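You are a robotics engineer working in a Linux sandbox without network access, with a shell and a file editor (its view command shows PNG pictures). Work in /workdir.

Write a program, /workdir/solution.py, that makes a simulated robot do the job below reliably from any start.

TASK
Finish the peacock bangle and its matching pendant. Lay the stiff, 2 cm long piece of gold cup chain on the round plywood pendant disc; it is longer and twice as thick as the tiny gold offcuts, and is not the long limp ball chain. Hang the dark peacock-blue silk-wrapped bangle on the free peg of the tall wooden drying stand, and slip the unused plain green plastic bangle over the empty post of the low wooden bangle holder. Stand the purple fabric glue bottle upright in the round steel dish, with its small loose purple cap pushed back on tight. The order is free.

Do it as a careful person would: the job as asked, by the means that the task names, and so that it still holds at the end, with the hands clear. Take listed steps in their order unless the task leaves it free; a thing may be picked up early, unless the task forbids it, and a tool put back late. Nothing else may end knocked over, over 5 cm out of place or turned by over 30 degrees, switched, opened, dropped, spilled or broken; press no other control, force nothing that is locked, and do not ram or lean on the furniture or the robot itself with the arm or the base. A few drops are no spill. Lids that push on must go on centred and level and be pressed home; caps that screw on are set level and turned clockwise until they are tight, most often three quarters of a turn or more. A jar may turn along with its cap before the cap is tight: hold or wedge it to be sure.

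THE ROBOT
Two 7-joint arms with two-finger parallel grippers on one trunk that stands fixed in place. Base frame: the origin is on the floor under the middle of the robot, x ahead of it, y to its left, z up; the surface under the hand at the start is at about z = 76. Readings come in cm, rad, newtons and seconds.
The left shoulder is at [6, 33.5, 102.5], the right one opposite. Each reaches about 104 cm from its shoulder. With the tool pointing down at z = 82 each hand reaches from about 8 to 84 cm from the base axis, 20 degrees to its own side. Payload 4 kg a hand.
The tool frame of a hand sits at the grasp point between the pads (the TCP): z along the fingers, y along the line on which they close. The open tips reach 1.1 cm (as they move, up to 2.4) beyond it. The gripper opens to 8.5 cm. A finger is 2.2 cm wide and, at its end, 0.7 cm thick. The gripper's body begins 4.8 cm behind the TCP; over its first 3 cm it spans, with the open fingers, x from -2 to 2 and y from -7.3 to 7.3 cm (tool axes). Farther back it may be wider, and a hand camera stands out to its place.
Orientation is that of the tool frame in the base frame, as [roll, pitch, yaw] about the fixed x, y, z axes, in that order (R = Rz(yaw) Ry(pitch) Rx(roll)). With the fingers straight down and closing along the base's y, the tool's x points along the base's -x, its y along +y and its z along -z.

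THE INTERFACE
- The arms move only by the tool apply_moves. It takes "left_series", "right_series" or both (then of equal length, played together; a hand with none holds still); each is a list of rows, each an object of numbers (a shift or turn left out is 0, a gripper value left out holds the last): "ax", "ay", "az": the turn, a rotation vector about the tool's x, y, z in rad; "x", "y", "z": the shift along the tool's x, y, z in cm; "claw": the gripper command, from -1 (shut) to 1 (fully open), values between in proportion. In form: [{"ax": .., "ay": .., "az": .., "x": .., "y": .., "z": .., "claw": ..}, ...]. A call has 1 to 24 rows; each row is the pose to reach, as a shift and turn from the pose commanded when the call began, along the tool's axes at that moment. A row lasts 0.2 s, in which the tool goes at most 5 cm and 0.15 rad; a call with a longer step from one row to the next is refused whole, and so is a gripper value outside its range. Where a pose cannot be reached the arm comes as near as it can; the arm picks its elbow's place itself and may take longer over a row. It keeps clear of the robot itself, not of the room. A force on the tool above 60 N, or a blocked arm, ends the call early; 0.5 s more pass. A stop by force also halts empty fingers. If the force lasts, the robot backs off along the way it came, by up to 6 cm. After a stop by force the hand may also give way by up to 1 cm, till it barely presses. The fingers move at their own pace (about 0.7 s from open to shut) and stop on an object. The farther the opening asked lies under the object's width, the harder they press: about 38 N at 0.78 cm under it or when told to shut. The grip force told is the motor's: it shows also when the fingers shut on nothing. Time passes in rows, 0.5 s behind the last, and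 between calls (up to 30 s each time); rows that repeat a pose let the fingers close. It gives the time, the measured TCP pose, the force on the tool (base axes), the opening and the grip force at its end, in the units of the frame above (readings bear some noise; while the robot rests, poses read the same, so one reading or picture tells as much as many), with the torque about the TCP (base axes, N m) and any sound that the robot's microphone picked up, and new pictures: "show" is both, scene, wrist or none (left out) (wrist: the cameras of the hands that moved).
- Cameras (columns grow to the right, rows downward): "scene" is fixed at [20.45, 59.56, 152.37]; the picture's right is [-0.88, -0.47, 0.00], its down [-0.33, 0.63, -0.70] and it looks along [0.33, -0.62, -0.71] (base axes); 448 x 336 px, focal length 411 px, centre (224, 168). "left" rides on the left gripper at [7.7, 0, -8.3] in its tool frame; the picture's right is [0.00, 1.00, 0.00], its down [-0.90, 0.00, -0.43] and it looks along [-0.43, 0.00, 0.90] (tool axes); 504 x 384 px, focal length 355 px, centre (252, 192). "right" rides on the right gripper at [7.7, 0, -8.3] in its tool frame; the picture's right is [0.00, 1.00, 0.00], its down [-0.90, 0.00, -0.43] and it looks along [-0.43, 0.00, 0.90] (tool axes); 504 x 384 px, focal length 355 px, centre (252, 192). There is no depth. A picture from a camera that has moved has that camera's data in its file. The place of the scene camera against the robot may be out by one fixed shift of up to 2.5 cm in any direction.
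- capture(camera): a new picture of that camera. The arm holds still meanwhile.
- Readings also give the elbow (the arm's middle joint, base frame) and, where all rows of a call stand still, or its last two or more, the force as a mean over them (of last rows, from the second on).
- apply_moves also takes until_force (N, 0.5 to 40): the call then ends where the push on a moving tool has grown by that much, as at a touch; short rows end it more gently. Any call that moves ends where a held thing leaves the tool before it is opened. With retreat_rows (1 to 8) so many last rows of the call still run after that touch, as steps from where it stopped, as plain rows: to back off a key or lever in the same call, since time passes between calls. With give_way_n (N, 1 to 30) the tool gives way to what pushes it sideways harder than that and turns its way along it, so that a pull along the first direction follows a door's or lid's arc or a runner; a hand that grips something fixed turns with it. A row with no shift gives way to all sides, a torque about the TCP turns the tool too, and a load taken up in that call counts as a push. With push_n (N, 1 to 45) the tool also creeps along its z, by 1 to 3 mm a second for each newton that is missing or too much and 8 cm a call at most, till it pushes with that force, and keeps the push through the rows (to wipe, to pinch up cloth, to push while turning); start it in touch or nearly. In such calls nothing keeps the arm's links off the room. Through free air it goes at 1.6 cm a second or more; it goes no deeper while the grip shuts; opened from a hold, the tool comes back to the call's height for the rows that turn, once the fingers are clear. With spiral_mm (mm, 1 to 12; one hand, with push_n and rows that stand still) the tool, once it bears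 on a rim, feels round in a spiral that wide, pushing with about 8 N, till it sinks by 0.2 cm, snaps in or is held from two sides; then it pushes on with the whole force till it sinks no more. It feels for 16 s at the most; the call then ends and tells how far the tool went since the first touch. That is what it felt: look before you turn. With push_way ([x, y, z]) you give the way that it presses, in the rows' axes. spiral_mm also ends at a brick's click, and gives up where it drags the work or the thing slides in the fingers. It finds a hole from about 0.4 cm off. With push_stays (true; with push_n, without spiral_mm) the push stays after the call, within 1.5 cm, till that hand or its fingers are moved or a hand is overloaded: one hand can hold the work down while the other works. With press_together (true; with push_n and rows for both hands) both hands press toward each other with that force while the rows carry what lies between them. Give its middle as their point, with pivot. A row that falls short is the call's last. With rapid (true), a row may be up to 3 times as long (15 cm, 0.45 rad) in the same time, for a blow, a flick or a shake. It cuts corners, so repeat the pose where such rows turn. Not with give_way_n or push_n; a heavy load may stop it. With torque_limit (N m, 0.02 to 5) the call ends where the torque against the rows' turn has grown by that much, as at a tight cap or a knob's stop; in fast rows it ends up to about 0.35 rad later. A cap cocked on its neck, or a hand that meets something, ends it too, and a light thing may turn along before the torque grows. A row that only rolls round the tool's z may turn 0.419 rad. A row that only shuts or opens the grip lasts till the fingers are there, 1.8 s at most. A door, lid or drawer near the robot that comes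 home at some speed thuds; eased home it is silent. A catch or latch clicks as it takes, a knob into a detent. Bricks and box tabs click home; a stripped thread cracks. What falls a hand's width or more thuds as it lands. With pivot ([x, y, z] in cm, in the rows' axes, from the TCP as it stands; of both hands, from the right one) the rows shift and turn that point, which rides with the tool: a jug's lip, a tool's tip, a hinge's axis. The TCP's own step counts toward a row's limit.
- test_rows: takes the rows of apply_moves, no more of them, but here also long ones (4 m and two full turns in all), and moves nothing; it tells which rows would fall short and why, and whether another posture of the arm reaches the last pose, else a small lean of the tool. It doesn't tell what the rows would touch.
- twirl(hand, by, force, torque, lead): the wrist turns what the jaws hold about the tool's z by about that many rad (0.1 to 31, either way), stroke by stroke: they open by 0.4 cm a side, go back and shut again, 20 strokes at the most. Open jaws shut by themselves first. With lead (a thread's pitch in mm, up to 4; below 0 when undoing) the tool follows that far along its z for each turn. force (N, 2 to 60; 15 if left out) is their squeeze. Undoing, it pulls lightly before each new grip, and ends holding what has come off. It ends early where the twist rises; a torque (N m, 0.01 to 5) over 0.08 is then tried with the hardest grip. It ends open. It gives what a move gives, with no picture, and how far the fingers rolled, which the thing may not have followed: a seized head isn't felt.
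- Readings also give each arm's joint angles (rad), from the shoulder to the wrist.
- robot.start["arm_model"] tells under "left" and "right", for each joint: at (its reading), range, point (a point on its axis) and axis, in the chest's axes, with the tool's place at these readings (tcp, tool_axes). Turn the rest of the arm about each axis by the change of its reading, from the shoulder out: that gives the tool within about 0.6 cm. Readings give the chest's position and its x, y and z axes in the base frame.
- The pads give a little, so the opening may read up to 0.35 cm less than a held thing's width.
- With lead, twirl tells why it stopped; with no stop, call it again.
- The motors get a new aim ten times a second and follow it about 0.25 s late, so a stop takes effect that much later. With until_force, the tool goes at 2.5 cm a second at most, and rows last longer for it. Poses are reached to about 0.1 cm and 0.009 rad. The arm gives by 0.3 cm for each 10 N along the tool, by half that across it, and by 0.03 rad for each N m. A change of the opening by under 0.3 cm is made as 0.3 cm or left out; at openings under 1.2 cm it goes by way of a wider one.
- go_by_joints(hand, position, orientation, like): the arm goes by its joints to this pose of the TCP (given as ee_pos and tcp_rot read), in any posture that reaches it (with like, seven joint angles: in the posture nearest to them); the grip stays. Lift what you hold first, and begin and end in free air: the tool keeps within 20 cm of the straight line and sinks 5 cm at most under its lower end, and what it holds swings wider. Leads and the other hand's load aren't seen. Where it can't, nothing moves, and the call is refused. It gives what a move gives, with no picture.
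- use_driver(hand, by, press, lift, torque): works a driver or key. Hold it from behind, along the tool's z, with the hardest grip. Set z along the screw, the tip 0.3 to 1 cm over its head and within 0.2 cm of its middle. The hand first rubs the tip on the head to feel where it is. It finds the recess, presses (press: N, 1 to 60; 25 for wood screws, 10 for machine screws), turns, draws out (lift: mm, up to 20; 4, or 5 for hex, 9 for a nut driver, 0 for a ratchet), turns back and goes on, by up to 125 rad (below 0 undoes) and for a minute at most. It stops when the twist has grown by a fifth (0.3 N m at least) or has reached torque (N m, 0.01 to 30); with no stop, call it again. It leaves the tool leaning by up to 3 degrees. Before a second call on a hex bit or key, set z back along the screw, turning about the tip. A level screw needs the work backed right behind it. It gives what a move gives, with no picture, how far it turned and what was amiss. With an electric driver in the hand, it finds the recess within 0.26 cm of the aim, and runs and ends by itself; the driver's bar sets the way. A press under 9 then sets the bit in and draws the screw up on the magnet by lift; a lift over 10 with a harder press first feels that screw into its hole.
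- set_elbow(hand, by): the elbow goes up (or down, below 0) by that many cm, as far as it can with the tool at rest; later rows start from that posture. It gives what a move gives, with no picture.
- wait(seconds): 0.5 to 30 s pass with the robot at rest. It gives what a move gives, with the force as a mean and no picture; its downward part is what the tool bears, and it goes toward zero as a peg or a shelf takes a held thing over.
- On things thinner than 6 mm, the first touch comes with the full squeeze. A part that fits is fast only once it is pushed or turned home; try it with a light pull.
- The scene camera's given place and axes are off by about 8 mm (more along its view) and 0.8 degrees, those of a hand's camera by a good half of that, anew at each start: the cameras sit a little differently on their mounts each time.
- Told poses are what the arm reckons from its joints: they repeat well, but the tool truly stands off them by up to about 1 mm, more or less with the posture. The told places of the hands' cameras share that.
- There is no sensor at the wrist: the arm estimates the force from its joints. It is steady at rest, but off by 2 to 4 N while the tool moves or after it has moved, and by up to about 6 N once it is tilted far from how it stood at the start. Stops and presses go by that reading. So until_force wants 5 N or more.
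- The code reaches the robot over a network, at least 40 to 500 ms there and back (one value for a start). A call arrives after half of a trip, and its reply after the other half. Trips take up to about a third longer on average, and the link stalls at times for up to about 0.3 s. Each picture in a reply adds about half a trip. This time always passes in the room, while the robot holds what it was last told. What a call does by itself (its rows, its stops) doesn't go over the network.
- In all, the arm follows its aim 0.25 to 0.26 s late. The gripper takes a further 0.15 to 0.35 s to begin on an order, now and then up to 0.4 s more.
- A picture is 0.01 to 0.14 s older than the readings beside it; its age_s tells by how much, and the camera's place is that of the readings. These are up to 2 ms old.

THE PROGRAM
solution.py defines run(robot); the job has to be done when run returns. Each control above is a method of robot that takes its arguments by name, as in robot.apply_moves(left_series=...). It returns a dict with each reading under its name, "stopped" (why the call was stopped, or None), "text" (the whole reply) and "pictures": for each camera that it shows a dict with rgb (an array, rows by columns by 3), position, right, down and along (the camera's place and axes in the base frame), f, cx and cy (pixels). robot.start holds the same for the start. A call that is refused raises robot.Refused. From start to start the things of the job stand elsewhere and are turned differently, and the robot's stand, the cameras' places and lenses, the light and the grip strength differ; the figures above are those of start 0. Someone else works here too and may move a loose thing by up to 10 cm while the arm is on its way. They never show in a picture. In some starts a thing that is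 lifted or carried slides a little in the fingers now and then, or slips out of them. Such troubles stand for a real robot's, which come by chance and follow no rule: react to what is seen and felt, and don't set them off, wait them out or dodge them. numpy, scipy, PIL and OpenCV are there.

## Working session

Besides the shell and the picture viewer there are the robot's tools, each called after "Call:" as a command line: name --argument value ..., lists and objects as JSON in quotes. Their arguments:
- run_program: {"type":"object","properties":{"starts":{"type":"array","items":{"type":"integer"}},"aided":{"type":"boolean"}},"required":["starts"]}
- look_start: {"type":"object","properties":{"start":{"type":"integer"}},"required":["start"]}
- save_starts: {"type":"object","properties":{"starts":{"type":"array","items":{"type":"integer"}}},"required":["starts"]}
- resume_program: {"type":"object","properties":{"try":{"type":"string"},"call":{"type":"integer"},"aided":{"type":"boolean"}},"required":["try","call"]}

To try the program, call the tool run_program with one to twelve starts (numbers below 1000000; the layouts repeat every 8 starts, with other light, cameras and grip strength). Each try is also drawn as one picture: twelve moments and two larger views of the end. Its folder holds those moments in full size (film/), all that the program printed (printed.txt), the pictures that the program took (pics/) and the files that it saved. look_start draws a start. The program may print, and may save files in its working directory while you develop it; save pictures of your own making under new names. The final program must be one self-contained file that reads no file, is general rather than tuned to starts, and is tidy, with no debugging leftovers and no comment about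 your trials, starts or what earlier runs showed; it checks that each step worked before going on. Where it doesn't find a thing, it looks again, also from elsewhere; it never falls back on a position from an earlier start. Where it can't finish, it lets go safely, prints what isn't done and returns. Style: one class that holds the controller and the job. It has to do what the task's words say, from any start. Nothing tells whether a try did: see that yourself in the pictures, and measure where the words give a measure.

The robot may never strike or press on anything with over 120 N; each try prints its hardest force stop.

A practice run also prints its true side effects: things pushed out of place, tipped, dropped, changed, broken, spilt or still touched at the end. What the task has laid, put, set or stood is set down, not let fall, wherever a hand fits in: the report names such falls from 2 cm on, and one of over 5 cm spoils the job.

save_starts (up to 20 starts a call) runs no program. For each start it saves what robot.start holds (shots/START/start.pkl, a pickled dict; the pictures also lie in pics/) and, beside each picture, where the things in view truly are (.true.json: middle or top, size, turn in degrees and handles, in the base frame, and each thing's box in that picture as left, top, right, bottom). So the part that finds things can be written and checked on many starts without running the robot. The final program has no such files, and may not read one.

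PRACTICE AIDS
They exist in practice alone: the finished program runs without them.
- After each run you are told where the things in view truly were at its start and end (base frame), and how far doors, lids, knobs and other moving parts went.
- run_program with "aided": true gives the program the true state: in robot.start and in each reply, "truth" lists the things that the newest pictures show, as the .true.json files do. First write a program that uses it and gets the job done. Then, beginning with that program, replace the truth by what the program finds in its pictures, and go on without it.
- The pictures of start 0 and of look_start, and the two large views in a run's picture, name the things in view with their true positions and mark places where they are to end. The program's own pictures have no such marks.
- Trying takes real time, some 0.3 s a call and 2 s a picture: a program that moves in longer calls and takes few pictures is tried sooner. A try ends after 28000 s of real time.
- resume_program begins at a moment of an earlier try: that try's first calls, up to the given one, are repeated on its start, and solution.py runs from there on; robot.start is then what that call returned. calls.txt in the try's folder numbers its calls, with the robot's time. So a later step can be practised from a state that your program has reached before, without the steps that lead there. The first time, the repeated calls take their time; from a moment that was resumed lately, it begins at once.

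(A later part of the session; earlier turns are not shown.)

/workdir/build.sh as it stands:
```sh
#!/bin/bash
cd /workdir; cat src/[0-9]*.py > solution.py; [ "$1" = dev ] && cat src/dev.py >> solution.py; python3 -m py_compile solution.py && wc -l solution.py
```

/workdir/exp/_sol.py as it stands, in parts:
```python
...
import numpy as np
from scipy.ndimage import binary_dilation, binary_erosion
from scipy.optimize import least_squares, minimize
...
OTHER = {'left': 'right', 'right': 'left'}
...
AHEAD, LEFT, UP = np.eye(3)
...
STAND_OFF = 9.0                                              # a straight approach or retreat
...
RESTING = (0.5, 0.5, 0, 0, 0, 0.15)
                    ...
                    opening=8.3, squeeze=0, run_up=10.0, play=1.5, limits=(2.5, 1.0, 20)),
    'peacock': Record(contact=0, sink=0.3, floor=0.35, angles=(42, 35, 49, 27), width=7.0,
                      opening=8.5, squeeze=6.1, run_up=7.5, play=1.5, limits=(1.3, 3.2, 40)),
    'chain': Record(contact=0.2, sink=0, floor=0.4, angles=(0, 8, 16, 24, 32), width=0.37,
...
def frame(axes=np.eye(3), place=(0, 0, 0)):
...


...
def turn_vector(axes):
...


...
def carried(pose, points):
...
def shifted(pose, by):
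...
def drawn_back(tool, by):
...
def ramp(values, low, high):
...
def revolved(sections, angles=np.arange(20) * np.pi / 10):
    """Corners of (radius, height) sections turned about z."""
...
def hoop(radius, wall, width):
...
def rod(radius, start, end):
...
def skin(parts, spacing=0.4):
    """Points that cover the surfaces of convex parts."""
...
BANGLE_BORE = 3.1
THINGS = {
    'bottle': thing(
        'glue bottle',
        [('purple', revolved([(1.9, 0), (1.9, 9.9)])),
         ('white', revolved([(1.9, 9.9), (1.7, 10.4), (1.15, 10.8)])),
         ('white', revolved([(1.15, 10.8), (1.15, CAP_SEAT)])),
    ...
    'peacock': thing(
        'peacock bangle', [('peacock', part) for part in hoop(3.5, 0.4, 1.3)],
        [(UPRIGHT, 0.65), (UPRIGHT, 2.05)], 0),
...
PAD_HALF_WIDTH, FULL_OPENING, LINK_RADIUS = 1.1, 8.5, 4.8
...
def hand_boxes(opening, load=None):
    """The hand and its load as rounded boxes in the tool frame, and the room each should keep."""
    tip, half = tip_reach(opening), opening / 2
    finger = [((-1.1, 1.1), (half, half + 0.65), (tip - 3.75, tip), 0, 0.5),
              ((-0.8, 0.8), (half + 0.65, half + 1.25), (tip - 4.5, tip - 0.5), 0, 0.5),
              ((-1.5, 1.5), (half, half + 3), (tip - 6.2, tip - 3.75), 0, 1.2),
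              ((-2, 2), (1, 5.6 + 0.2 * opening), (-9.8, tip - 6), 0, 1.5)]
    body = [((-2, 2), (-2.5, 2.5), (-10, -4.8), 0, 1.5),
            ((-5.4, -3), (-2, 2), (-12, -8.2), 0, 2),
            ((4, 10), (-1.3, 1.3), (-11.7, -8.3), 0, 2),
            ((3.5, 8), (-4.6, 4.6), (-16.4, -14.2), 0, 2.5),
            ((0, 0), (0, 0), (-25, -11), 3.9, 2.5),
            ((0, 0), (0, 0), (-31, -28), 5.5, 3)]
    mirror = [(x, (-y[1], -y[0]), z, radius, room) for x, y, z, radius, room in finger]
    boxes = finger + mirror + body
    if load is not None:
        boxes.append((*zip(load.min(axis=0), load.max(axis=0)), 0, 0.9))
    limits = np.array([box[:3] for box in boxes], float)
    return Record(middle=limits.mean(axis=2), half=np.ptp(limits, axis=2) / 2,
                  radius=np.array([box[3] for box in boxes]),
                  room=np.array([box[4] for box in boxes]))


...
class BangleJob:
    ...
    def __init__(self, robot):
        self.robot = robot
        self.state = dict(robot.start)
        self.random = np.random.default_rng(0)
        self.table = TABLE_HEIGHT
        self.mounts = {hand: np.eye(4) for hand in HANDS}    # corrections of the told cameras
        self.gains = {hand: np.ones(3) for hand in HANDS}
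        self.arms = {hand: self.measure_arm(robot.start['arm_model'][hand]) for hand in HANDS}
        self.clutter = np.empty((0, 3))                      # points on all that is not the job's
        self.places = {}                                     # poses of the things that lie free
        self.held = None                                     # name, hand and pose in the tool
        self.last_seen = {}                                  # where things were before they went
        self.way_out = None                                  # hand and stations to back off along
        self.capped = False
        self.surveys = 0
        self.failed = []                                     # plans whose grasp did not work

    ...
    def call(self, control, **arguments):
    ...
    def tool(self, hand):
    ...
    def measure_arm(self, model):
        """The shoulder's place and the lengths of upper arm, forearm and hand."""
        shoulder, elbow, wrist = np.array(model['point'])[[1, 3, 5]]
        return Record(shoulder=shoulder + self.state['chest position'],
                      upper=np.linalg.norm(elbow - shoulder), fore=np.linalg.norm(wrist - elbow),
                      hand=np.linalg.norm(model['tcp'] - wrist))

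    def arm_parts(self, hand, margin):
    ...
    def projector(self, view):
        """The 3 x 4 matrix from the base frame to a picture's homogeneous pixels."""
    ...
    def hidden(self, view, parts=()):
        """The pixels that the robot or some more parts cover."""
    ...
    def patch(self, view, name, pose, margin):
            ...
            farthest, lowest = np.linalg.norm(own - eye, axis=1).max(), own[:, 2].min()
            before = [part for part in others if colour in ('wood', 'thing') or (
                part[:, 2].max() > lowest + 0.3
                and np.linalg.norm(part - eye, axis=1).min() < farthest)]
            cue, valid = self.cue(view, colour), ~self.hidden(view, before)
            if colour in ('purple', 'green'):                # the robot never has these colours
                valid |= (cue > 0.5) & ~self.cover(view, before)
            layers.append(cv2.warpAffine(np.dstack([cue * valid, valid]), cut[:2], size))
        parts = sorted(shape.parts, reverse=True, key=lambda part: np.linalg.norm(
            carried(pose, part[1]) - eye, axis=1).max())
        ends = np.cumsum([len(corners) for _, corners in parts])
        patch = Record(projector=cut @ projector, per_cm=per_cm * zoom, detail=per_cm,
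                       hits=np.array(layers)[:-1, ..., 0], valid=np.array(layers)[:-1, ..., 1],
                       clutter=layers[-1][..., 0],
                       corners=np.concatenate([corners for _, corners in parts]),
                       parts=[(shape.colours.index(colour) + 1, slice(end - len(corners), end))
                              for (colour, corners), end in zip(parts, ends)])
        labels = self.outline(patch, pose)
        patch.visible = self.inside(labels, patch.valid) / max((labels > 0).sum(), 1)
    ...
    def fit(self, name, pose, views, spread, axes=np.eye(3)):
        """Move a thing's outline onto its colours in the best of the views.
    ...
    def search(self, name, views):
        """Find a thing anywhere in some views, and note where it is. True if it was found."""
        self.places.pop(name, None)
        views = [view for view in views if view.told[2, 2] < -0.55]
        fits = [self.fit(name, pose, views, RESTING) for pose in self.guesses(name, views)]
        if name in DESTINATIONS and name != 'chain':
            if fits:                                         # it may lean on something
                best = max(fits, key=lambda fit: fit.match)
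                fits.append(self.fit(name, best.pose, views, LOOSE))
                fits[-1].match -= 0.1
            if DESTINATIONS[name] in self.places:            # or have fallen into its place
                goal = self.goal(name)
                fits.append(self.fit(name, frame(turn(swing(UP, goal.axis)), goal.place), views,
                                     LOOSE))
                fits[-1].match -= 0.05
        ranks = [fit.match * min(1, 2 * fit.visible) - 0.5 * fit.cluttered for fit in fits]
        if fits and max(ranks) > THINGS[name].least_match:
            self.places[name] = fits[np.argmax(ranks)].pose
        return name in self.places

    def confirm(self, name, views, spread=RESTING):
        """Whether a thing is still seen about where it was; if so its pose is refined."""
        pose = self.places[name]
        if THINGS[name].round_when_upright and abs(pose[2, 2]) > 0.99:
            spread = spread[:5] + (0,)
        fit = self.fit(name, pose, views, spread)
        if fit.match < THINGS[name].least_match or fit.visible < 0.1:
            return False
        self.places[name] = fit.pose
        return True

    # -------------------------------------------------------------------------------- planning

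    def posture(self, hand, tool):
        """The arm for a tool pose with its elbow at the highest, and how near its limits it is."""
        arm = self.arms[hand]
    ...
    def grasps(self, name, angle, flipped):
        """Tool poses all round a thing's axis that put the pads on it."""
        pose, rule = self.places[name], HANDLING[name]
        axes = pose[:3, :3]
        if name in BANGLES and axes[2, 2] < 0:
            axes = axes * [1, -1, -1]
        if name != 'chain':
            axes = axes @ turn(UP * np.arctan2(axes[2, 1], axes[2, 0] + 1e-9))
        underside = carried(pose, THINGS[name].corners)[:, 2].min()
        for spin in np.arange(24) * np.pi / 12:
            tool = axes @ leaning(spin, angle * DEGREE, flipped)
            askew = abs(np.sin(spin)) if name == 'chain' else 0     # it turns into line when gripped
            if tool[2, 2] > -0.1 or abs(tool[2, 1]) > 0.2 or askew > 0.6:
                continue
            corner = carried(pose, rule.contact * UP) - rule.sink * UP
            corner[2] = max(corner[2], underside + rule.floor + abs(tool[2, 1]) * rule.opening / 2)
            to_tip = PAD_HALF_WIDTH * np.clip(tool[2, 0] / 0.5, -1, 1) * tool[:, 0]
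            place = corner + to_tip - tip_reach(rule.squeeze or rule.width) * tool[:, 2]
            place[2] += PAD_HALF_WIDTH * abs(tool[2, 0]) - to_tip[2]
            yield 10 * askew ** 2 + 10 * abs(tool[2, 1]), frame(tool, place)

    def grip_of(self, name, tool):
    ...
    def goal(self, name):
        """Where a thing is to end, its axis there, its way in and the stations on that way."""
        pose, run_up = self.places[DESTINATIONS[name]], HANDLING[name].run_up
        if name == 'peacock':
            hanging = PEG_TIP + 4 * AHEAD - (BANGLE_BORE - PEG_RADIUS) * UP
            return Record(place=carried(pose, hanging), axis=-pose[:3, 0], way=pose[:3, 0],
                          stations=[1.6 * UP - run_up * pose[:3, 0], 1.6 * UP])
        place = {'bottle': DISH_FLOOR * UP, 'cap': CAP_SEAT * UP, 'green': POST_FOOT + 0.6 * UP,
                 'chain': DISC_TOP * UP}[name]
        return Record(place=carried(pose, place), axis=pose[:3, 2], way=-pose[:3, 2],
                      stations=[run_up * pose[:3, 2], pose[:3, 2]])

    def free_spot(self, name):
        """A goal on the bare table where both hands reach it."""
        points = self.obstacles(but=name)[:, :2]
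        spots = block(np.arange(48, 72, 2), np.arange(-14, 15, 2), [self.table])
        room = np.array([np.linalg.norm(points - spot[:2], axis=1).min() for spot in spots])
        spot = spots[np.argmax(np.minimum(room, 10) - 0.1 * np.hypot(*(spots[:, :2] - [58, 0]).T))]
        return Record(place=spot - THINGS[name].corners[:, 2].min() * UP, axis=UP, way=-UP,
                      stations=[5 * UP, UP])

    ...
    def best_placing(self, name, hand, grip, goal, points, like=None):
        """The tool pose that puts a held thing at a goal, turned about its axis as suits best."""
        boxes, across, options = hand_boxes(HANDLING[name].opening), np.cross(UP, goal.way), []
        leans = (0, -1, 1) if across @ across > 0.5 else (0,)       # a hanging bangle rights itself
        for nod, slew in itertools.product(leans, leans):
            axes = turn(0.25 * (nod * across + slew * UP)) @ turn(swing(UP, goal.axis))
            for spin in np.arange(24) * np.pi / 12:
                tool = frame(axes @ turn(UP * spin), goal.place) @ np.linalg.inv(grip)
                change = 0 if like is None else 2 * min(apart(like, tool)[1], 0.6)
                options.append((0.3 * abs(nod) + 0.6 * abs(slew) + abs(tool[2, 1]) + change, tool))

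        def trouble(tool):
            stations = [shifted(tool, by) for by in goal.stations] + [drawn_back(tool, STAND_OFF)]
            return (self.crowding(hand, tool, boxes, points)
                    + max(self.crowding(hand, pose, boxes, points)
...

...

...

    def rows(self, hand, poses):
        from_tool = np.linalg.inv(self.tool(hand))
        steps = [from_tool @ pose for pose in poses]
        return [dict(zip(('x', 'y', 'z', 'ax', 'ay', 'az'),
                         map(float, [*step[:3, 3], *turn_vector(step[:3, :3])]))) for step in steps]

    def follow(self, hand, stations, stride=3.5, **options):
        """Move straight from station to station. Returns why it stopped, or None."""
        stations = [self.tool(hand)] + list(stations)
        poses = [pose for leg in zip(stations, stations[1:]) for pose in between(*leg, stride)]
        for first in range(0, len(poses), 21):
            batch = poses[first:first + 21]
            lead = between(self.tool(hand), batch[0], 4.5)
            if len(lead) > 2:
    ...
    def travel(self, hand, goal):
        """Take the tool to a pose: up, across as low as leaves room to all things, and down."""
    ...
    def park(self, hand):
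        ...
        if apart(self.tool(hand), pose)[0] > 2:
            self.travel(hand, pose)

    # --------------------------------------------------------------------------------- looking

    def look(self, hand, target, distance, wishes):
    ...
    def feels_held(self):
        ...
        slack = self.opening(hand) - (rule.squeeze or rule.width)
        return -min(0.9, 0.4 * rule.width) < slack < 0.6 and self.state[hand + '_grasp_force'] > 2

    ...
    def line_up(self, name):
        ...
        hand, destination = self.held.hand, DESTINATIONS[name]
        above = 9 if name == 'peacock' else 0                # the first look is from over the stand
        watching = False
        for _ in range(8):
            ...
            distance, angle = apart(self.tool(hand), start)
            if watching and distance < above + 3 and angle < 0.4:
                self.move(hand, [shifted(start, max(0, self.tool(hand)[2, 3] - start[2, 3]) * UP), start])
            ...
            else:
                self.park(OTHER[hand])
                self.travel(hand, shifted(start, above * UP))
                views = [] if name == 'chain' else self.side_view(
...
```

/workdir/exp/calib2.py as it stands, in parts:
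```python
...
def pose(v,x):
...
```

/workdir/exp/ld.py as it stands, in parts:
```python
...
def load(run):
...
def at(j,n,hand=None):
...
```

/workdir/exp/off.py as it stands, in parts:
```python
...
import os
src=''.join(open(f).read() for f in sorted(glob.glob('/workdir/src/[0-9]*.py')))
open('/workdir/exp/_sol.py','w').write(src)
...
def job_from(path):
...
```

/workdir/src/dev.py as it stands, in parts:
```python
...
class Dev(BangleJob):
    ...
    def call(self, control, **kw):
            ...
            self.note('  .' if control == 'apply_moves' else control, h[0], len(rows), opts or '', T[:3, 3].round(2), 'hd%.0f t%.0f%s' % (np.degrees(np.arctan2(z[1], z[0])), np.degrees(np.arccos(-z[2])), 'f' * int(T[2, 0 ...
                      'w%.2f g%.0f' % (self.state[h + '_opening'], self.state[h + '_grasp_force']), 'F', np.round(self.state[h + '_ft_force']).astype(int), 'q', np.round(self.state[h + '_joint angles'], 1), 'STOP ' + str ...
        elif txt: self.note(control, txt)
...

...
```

View /workdir/view/a.png

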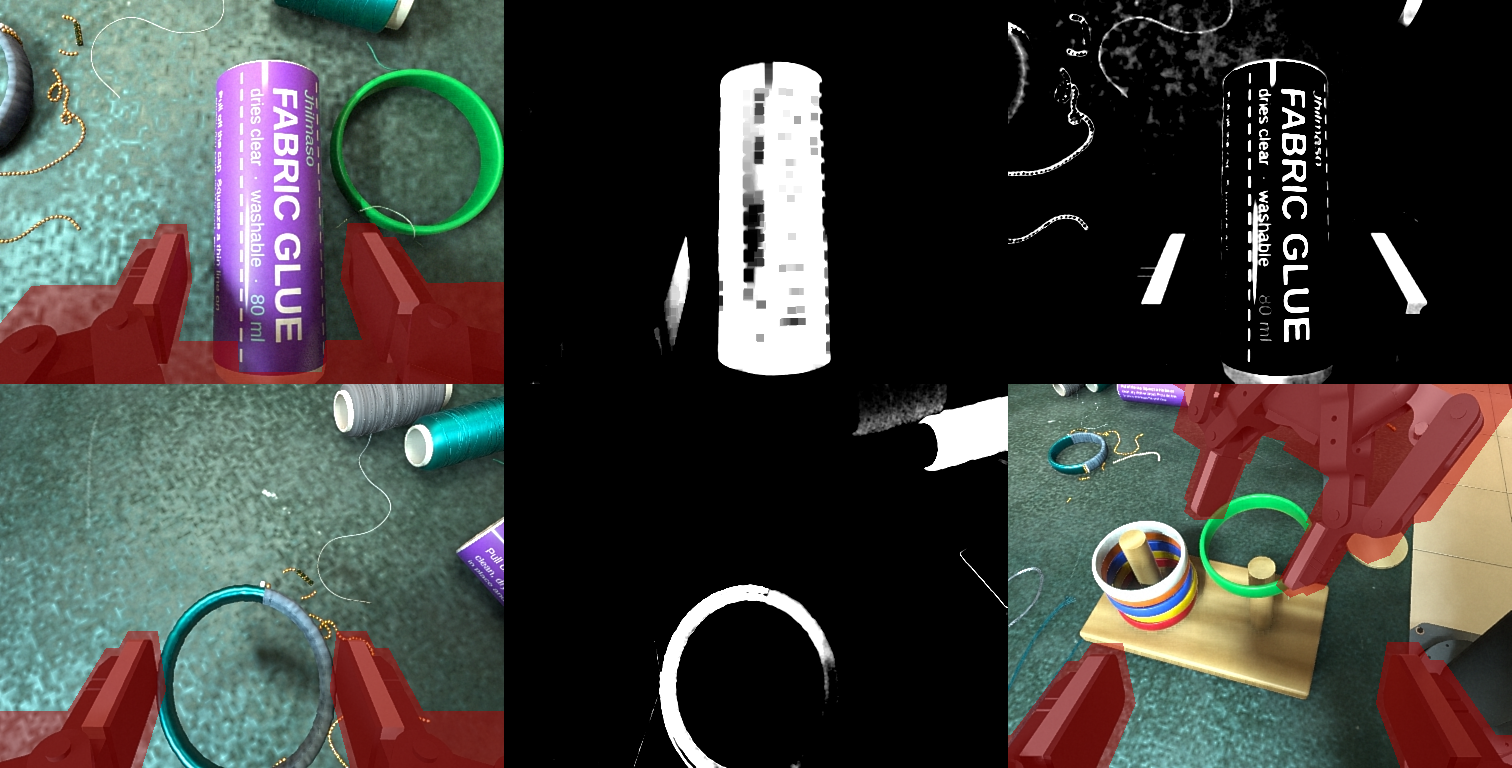

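```bash
cd /workdir; cat > tools/ed.py <<'EOF'
import glob
def rep(old,new,count=1):
    hits=[f for f in sorted(glob.glob('/workdir/src/*.py')) if old in open(f).read()]
    assert len(hits)==1,(hits,old[:60])
    s=open(hits[0]).read(); assert s.count(old)==count,(s.count(old),old[:60])
    open(hits[0],'w').write(s.replace(old,new))
def method(name,new):
    """replace a whole method of the class"""
    import re
    for f in sorted(glob.glob('/workdir/src/[0-9]*.py')):
        s=open(f).read(); m=re.search(r'^    def %s\(.*?(?=^    def |^    @|^    # ---|^def |\Z)'%name,s,re.S|re.M)
        if m:
            tail=m.group(0)[len(m.group(0).rstrip('\n')):]
            open(f,'w').write(s[:m.start()]+(new.strip('\n')+tail if new.strip() else '')+s[m.end():]); return
    raise KeyError(name)
EOF
git init -q . 2>/dev/null; printf 'runs\nshots\npics\nview\nstart0\n*.pkl\n__pycache__\n' > .gitignore; git add -A >/dev/null 2>&1; git -c user.name=x -c user.email=x@x commit -qm first; 
python3 - <<'EOF'
import sys; sys.path.insert(0,'tools')
from ed import *
rep("""        parts = sorted(shape.parts, reverse=True, key=lambda part: np.linalg.norm(
            carried(pose, part[1]) - eye, axis=1).max())
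""","""        eye = carried(np.linalg.inv(pose), eye)
        parts = sorted(shape.parts, reverse=True, key=lambda part: np.linalg.norm(
            eye - np.clip(eye, part[1].min(axis=0), part[1].max(axis=0))))
""")
rep("((-2, 2), (1, 5.6 + 0.2 * opening), (-9.8, tip - 6), 0, 1.5)]","((-2, 2), (0.8 * half, 5.6 + 0.2 * opening), (-9.8, tip - 6), 0, 1.5)]")
rep("hoop(3.5, 0.4, 1.3)","hoop(3.45, 0.42, 1.3)")
method('rows','''
    def rows(self, hand, poses):
        """Poses as rows from where the tool is; a turn goes on smoothly past half a circle."""
        from_tool, rows, last = np.linalg.inv(self.tool(hand)), [], np.zeros(3)
        for step in from_tool @ np.array(poses):
            vector = turn_vector(step[:3, :3])
            if np.linalg.norm(vector - last) > np.pi:
                vector *= 1 - 2 * np.pi / np.linalg.norm(vector)
            last = vector
            rows.append(dict(zip(('x', 'y', 'z', 'ax', 'ay', 'az'),
                                 map(float, [*step[:3, 3], *vector]))))
        return rows
''')
EOF
cd exp; python3 - <<'EOF'
from ld import *
j=load('010')
for n in (67,70,79):
    v=at(j,n); f=j.fit('bottle',j.places['bottle'],[v],RESTING); print(carried(f.pose,THINGS['bottle'].middle),f.match,f.visible)
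for n in (142,145):
    v=at(j,n); f=j.fit('peacock',j.places['peacock'],[v],RESTING); print(f.pose[:3,3],f.match,f.visible)
for p in j.pics[2:60]:
    j.state.update(p['state']); h=p['hand']; P=j.posture(h,j.tool(h)); e=np.array(j.state[h+'_elbow'])
    if np.linalg.norm(e-P.elbow)>12: print(p['n'],h,j.tool(h)[:3,3].round(),e.round(),P.elbow.round())
print([ (p['n'],p['state']['left_opening'],p['state']['left_grasp_force']) for p in j.pics if 140<p['n']<182 and p['hand']=='left'])
EOF
```

```text
[68.24 -4.73 77.93] 0.9164781876686994 0.9999999786485457
[68.1  -4.73 77.93] 0.8846284564983882 0.8222421569350415
[68.1  -4.74 77.93] 0.8946814031682014 0.818101016884652
[75.13  9.26 76.68] 0.6754158255191822 0.9999999317791892
[75.09  9.32 76.68] 0.5518872028332693 0.7120292688346164
112 right [ 70. -16.  85.] [ 38. -52. 122.] [ 38. -34. 130.]
115 right [ 73. -11.  78.] [ 43. -47. 117.] [ 42. -31. 125.]
119 right [ 73. -11.  82.] [ 42. -47. 120.] [ 40. -31. 127.]
160 left [ 63.   3. 104.] [ 15.  -2. 125.] [ 24.  15. 135.]
180 left [39. -6. 88.] [ 12.   4. 132.] [ 22.  14. 136.]
248 right [62. -5. 87.] [ 20.  -5. 131.] [ 27. -19. 135.]
251 right [68. -5. 79.] [ 27.  -4. 125.] [ 34. -17. 129.]
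257 right [62. -5. 87.] [ 20.  -5. 131.] [ 27. -19. 135.]
260 right [68. -5. 79.] [ 27.  -4. 125.] [ 34. -16. 129.]
266 right [62. -5. 87.] [ 19.  -5. 131.] [ 28. -18. 135.]
[(142, 8.53, 0.0), (145, 8.53, 0.0), (149, 6.19, 2.1), (156, 8.47, 0.0), (160, 8.47, 0.0), (163, 8.47, 0.2), (167, 8.47, 0.1), (170, 8.47, 0.1), (174, 6.15, 2.3), (180, 4.32, 34.0)]bash: git: command not found
```

```bash
cd /workdir; cat > exp/wisp.py <<'EOF'
from ld import *
from scipy.ndimage import median_filter, map_coordinates
def prof(j,v,pose):
    A=np.arange(240)*np.pi/120
    im=cv2.GaussianBlur(v.rgb.astype(np.float32),(0,0),.6)*j.gains[v.hand]
    out=[]
    pts=carried(pose,revolved([(3.2,.55)],A)); s=carried(j.projector(v),pts); p=s[:,:2]/s[:,2:]
    r,g=[map_coordinates(im[...,c],p[:,::-1].T,order=1,cval=np.nan) for c in (0,1)]
    x=np.log((r+10)/(g+10)); x[map_coordinates(j.hidden(v).astype(float),p[:,::-1].T,order=0)>0]=np.nan
    return x-median_filter(np.nan_to_num(x,nan=np.nanmedian(x)),21,mode='wrap')
if __name__=='__main__':
    j=load('010')
    for n in (67,70,112,115):
        v=at(j,n); x=prof(j,v,j.fit('green',j.places['green'],[v],RESTING).pose); x=np.nan_to_num(x); o=np.argsort(-x)[:8]; print(n,[(int(i*1.5),round(x[i],2)) for i in o])
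    for st in (8,3,5,4,14,15):
        j,V=job_from('/workdir/runs/009_start%d/log.pkl'%st)
        j.places,j.clutter,j.table,j.mounts,j.gains=pickle.load(open('exp/w%d.pkl'%st,'rb'))
        P=frame(np.eye(3),j.places['green'][:3,3])
        import warnings; warnings.simplefilter('ignore')
        X=np.array([prof(j,v,P) for v in V]); x=np.nanmedian(X,axis=0); o=np.argsort(-x)[:10]; print(st,np.isfinite(X).sum(0).mean().round(),[(int(i*1.5),float(round(x[i],2))) for i in o])
EOF
python3 exp/wisp.py | sed 's/np.float..//g'
```

```text
67 [(172, (0.7)), (174, (0.52)), (139, (0.36)), (171, (0.32)), (138, (0.28)), (175, (0.16)), (141, (0.13)), (82, (0.08))]
70 [(142, (1.09)), (175, (0.87)), (141, (0.75)), (177, (0.63)), (144, (0.28)), (174, (0.28)), (75, (0.19)), (261, (0.19))]
112 [(175, (0.41)), (174, (0.4)), (141, (0.21)), (139, (0.19)), (177, (0.15)), (142, (0.15)), (57, (0.12)), (55, (0.12))]
115 [(174, (0.99)), (139, (0.65)), (172, (0.47)), (175, (0.3)), (138, (0.2)), (294, (0.17)), (193, (0.16)), (141, (0.15))]
8 7.0 [(175, 0.18), (177, 0.16), (174, 0.14), (172, 0.1), (142, 0.06), (178, 0.06), (171, 0.06), (141, 0.05), (111, 0.04), (144, 0.03)]
3 9.0 [(175, 0.13), (174, 0.11), (177, 0.1), (142, 0.09), (178, 0.07), (144, 0.07), (172, 0.06), (141, 0.05), (145, 0.03), (171, 0.02)]
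5 10.0 [(175, 0.2), (174, 0.2), (139, 0.15), (141, 0.13), (172, 0.13), (177, 0.09), (142, 0.08), (171, 0.07), (144, 0.07), (138, 0.05)]
4 8.0 [(141, 0.15), (174, 0.14), (175, 0.14), (142, 0.13), (139, 0.12), (177, 0.11), (144, 0.1), (172, 0.08), (138, 0.07), (178, 0.06)]
14 8.0 [(174, 0.15), (141, 0.15), (139, 0.11), (142, 0.11), (175, 0.1), (172, 0.1), (138, 0.08), (144, 0.06), (177, 0.04), (136, 0.03)]
15 7.0 [(175, 0.14), (174, 0.14), (141, 0.11), (142, 0.09), (177, 0.09), (172, 0.08), (139, 0.07), (178, 0.04), (138, 0.03), (144, 0.03)]
```

```bash
cd /workdir; python3 - <<'EOF'
import sys; sys.path.insert(0,'tools')
from ed import *
rep("from scipy.ndimage import binary_dilation, binary_erosion","from scipy.ndimage import binary_dilation, binary_erosion, map_coordinates, median_filter")
rep("""        self.held = None                                     # name""","""        self.threads = np.empty((0, 3))                      # where they lie on the green bangle
        self.held = None                                     # name""")
rep("""            self.places[name] = fits[np.argmax(ranks)].pose
        return name in self.places
""","""            self.places[name] = fits[np.argmax(ranks)].pose
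            if name == 'green':
                self.threads = self.threads_on(self.places[name], views)
        return name in self.places

    def threads_on(self, bangle, views):
        \"\"\"The places where something pale lies across the top of the green bangle.\"\"\"
        top = revolved([(BANGLE_BORE + 0.1, 0.55 * np.sign(bangle[2, 2]))], np.arange(240) * np.pi / 120)
        top, spikes = carried(bangle, top), []
        for view in views:
            seen = carried(self.projector(view), top)
            pixels = (seen[:, 1::-1] / seen[:, 2:]).T
            image = cv2.GaussianBlur(view.rgb, (0, 0), 0.6) + 10.0
            pale = map_coordinates(np.log(image[..., 0] / image[..., 1]), pixels, order=1)
            spikes.append(np.ma.array(pale - median_filter(pale, 21, mode='wrap'),
                                      mask=map_coordinates(self.hidden(view), pixels, order=0, cval=1)))
        return top[np.ma.median(np.ma.array(spikes), axis=0).filled(0) > 0.06]
""")
rep("""            yield 10 * askew ** 2 + 10 * abs(tool[2, 1]), frame(tool, place)
""","""            cost = 10 * askew ** 2 + 10 * abs(tool[2, 1])
            if name == 'green':                              # a pinched thread would be carried off
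                cost += 8 * ramp(abs((self.threads - place) @ tool[:, 1]).max(initial=0), 1.5, 3)
            yield cost, frame(tool, place)
""")
rep("""        shoulder, elbow, wrist = np.array(model['point'])[[1, 3, 5]]
        return Record(shoulder=shoulder + self.state['chest position'],
                      upper=np.linalg.norm(elbow - shoulder), fore=np.linalg.norm(wrist - elbow),
                      hand=np.linalg.norm(model['tcp'] - wrist))
""","""        shoulder, elbow, wrist, tool = \\
            np.array(model['point'][1::2] + [model['tcp']]) + self.state['chest position']
        upper = np.linalg.norm(elbow - shoulder)
        return Record(shoulder=shoulder, upper=upper, fore=np.linalg.norm(wrist - elbow),
                      hand=np.linalg.norm(tool - wrist),
                      parked=skin([rod(LINK_RADIUS + 4, shoulder, shoulder + upper * UP)], 2.5))
""")
rep('"""The shoulder\'s place and the lengths of upper arm, forearm and hand."""','"""An arm\'s shoulder, the lengths of its links, and points on its upper arm when parked."""')
rep("stations=[1.6 * UP - run_up * pose[:3, 0], 1.6 * UP])","stations=[1.6 * UP - run_up * pose[:3, 0], 1.6 * UP], above=9 * UP)")
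rep("stations=[run_up * pose[:3, 2], pose[:3, 2]])","stations=[run_up * pose[:3, 2], pose[:3, 2]], above=0 * UP)")
rep("stations=[5 * UP, UP])","stations=[5 * UP, UP], above=0 * UP)")
rep("""            stations = [shifted(tool, by) for by in goal.stations] + [drawn_back(tool, STAND_OFF)]
""","""            stations = [shifted(tool, by) for by in goal.stations + [goal.stations[0] + goal.above]]
            stations.append(drawn_back(tool, STAND_OFF))
""")
rep("""        leans = (0, -1, 1) if""","""        points = np.concatenate([points, self.arms[OTHER[hand]].parked])
        leans = (0, -1, 1) if""")
rep("""        above = 9 if name == 'peacock' else 0                # the first look is from over the stand
""","")
rep("distance < above + 3 and","distance < goal.above[2] + 3 and")
rep("shifted(start, above * UP))","shifted(start, goal.above))")
rep("""            self.travel(hand, pose)
""","""            self.travel(hand, pose)
            if self.posture(hand, pose).elbow[2] - self.state[hand + '_elbow'][2] > 1:
                self.call('set_elbow', hand=hand, by=20)
""")
rep("squeeze=6.1","squeeze=5.7")
rep("width=7.0","width=6.9")
rep("self.state[hand + '_grasp_force'] > 2","self.state[hand + '_grasp_force'] > 1")
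rep("'w%.2f g%.0f'","'w%.2f g%.1f'")
EOF
cat exp/t3.py; python3 -c "
import pickle;s=pickle.load(open('shots/3/start.pkl','rb'));print(type(s['arm_model']['left']['point']),type(s['arm_model']['left']['tcp']))"; python3 exp/t3.py 8 4 15 2>&1 | cut -c1-200
```

```text
from off import *
def desc(j,h,T):
    z=T[:3,2]; p=j.posture(h,T)
    return 'p%s hd %4.0f tilt %2.0f cam %s yz %.2f q%s d%.0f'%(T[:3,3].round(0),np.degrees(np.arctan2(z[1],z[0])),np.degrees(np.arccos(-z[2])),'up' if T[2,0]>0 else 'dn',T[2,1],np.round(p.joints[4:],1),p.stretch)
if __name__=='__main__':
  for s in map(int,sys.argv[1:]):
    j,V=job_from(f'runs/009_start{s}/log.pkl'); j.places,j.clutter,j.table,j.mounts,j.gains=pickle.load(open(f'exp/w{s}.pkl','rb'))
    if s==8:
        for v in V[2::3]:
            j.state=v.state; p=j.posture(v.hand,j.tool(v.hand)); print(np.round(p.joints,2),np.round(v.state[v.hand+'_joint angles'],2),(p.elbow-v.state[v.hand+'_elbow']).round(0))
    for n in DESTINATIONS:
        t=time.time(); g=j.goal(n); p=j.plan(n,g)
        if p is None: print(s,n,'NONE'); continue
        grip=j.grip_of(n,p.grasp); q=j.best_placing(n,p.hand,grip,g,j.obstacles(but=n))
        print(s,'%-7s %-5s %.1f/%.1f'%(n,p.hand,p.cost,q.cost),desc(j,p.hand,p.grasp),'->',desc(j,p.hand,q.tool),'%.1fs'%(time.time()-t))
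        j.places[n]=q.tool@grip
<class 'list'> <class 'list'>
[ 0.18  0.01  0.    1.62  0.16  1.2  -0.47] [-0.09  0.02 -0.25  1.61  0.16  1.2  -0.46] [-0. -0.  0.]
[ 0.36  0.82  0.    0.78  0.09  0.84 -0.14] [ 0.31  0.82 -0.12  0.78  0.2   0.85 -0.18] [-1. -1.  0.]
[ 0.08 -0.13  0.    2.29 -0.05  0.2   0.06] [ 0.77 -0.18  0.62  2.31  0.56  0.23 -0.52] [-1. -5.  0.]
[ 0.43  0.47  0.    1.24 -0.11  0.93  0.22] [ 0.22  0.48 -0.34  1.24  0.11  0.92  0.08] [-2.  4.  0.]
[ 0.52  0.67  0.    1.08  0.53  1.36 -1.58] [ 0.66  0.67  0.32  1.1   0.33  1.3  -1.46] [ 2. -3.  0.]
8 bottle  right 1.8/1.7 p[68. -5. 79.] hd    4 tilt 33 cam up yz -0.00 q[ 0.9  0.3 -1.3] d53 -> p[ 90. -20.  84.] hd  -30 tilt 57 cam dn yz 0.00 q[1.2 0.8 1.4] d67 0.5s
8 cap     right 0.5/0.1 p[51. -4. 79.] hd    3 tilt 55 cam up yz 0.00 q[-0.9 -0.9  0. ] d35 -> p[ 90. -21.  92.] hd   15 tilt 55 cam up yz 0.00 q[-1.5  0.1  1.6] d60 0.8s
8 green   right 0.4/0.1 p[ 73. -11.  78.] hd   16 tilt 43 cam up yz 0.00 q[-0.3 -0.2  0.2] d50 -> p[47. 26. 80.] hd   60 tilt 43 cam up yz 0.00 q[ 0.5 -0.2 -0.5] d51 1.4s
8 peacock left  1.5/1.4 p[75. 10. 79.] hd  -29 tilt 42 cam up yz 0.00 q[ 1.1 -0.2 -0.9] d52 -> p[ 48. -35.  91.] hd  -31 tilt 42 cam dn yz -0.49 q[0.7 0.7 1.2] d64 6.0s
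8 chain   left  0.2/0.2 p[39. -6. 79.] hd    0 tilt  0 cam dn yz 0.00 q[ 0.   0.8 -0.1] d52 -> p[39. 14. 79.] hd    0 tilt  0 cam dn yz 0.00 q[ 0.   0.5 -0. ] d39 1.5s
4 bottle  left  0.9/0.0 p[63.  0. 79.] hd    4 tilt 33 cam dn yz 0.00 q[1.  0.5 1.5] d53 -> p[ 80. -12.  84.] hd  -30 tilt 57 cam up yz 0.00 q[-0.2 -0.1  0.2] d61 1.0s
4 cap     left  0.5/0.0 p[47.  2. 79.] hd  -75 tilt 55 cam up yz 0.00 q[ 1.1 -0.9 -0.1] d35 -> p[ 80. -12.  92.] hd  -30 tilt 55 cam up yz 0.00 q[ 0.4  0.1 -0.4] d62 1.0s
4 green   right 0.4/0.1 p[68. -6. 78.] hd   17 tilt 43 cam up yz 0.00 q[-0.5 -0.3  0.3] d47 -> p[42. 31. 80.] hd   60 tilt 43 cam up yz 0.00 q[-0.1 -0.1  0.1] d52 1.7s
4 peacock left  1.5/1.4 p[70. 15. 79.] hd  -30 tilt 42 cam up yz 0.00 q[ 0.8 -0.3 -0.5] d47 -> p[ 43. -30.  91.] hd  -31 tilt 42 cam dn yz -0.49 q[0.9 0.6 0.9] d58 7.5s
4 chain   left  0.4/0.2 p[67.  6. 79.] hd    0 tilt  0 cam dn yz 0.00 q[ 0.   1.2 -1.3] d67 -> p[42.  9. 79.] hd    0 tilt  0 cam dn yz 0.00 q[ 0.   0.6 -0.1] d45 1.4s
15 bottle  left  0.9/0.0 p[63.  0. 79.] hd    4 tilt 33 cam dn yz 0.00 q[1.  0.5 1.5] d53 -> p[ 84. -13.  84.] hd  -30 tilt 57 cam up yz 0.00 q[-1.2 -0.   1.2] d65 0.7s
15 cap     left  0.5/0.0 p[47.  2. 79.] hd  -74 tilt 55 cam up yz 0.00 q[ 1.1 -0.9 -0. ] d35 -> p[ 84. -13.  92.] hd  -30 tilt 55 cam up yz 0.00 q[ 0.1  0.2 -0.1] d66 1.0s
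15 green   right 0.4/0.1 p[68. -6. 78.] hd   15 tilt 43 cam up yz 0.00 q[-0.6 -0.3  0.4] d48 -> p[42. 31. 80.] hd   60 tilt 43 cam up yz 0.00 q[-0.1 -0.1  0.1] d52 1.8s
15 peacock left  1.5/1.4 p[70. 14. 79.] hd  -29 tilt 42 cam up yz 0.00 q[ 0.7 -0.3 -0.5] d46 -> p[ 43. -30.  90.] hd  -30 tilt 42 cam dn yz -0.48 q[0.9 0.6 0.9] d58 8.4s
15 chain   left  0.2/0.2 p[41. 19. 79.] hd    0 tilt  0 cam dn yz 0.00 q[ 0.   0.5 -0.1] d39 -> p[33.  7. 79.] hd    0 tilt  0 cam dn yz 0.00 q[0.  0.5 0. ] d38 1.6s
```

```bash
cd /workdir; ./build.sh dev; cat > tools/lg.sh <<'EOF'
#!/bin/bash
# lg.sh RUN [from [to]] : condensed log ; V=1 shows moves too
f=$(ls -d /workdir/runs/$1*/ | head -1)log.txt
awk -v a=${2:-0} -v b=${3:-99999} -v V=${V:-0} '$1>=a && $1<=b && (V==1 || $3!="." || /STOP|heard|short/)' $f | sed 's/np.float64//; s/<run_path>.//; s/stopped in row \([0-9]*\) ([a-z]* hand): the force on the tool changed by as much as was asked.*/r\1 touch/; s/  */ /g; s/\[ /[/g; s/ \]/]/g' | cut -c1-${W:-170}
EOF
chmod +x tools/lg.sh
```

```text
1412 solution.py
```

Call:
run_program --starts '[8]'

```text
start 8: the program ran to its end; ended at 909 s after 508 calls; force stops 0; side effects: thread wisp was pushed out of place; picture: runs/011_start8/film.png
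truly, at the start (base frame, cm): gold cup chain middle [38.6, -6.3, 76.2], turned -48.0 degrees; plywood pendant disc middle [38.7, 14.1, 76.1], turned 116.0 degrees; peacock silk bangle middle [75.1, 9.2, 76.6], turned -90.0 degrees; drying peg top [50.0, -35.5, 92.7], turned -90.0 degrees; plastic bangle middle [73.6, -10.4, 76.6], turned -90.0 degrees; front bangle post top [47.4, 26.0, 77.4], turned -90.0 degrees; fabric glue bottle middle [68.2, -4.7, 77.9], turned 94.0 degrees; steel dish middle [91.0, -20.3, 77.6], turned 58.0 degrees; beaded silk bangle middle [48.2, -24.5, 89.7], turned -90.0 degrees; beaded silk bangle middle [50.6, -24.5, 89.7], turned -90.0 degrees; beaded silk bangle middle [53.0, -24.5, 89.7], turned -90.0 degrees; plastic bangle middle [56.5, 26.1, 82.9], turned -18.0 degrees; glue cap middle [52.0, -4.0, 77.5], turned -90.0 degrees; plastic bangle middle [56.7, 25.9, 81.7], turned -36.0 degrees; plastic bangle middle [56.6, 26.1, 80.5], turned -54.0 degrees; plastic bangle middle [56.4, 25.8, 79.3], turned -72.0 degrees
truly, at the end (base frame, cm): plywood pendant disc middle [38.7, 14.2, 76.1], turned 116.0 degrees; peacock silk bangle middle [49.1, -35.2, 89.7], turned 95.0 degrees; drying peg top [50.0, -35.3, 92.7], turned -90.0 degrees; plastic bangle middle [47.4, 26.0, 78.0], turned -45.0 degrees; front bangle post top [47.4, 26.0, 77.4], turned -90.0 degrees; fabric glue bottle middle [90.9, -20.1, 84.0], turned -135.0 degrees; steel dish middle [91.0, -20.3, 77.6], turned 58.0 degrees; beaded silk bangle middle [48.2, -24.3, 89.7], turned -90.0 degrees; beaded silk bangle middle [50.6, -24.3, 89.7], turned -90.0 degrees; beaded silk bangle middle [53.0, -24.3, 89.7], turned -90.0 degrees; drying stand middle [51.0, -29.8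, 84.7], turned -90.0 degrees; plastic bangle middle [56.4, 26.1, 82.9], turned -18.0 degrees; silk strand middle [63.6, 40.1, 76.1]
truly, parts that move: tweezer leg turns from 0 (shut) to 5 (open) degrees: -0 at the start, -0 to -0 on the way, -0 at the end; red stone drawer slides from 0 (shut) to 105 (open) mm: 0 at the start, 0 to 0 on the way, 0 at the end
glue cap: the right hand fell short
peacock bangle: it met something short of its place
peacock bangle: it found no way there; nothing moved
peacock bangle: it found no way there; nothing moved
peacock bangle: it found no way there; nothing moved
peacock bangle: it found no way there; nothing moved
peacock bangle: it found no way there; nothing moved
peacock bangle: it found no way there; nothing moved
peacock bangle: it met something short of its place
peacock bangle: it met something short of its place
The job is done.
```

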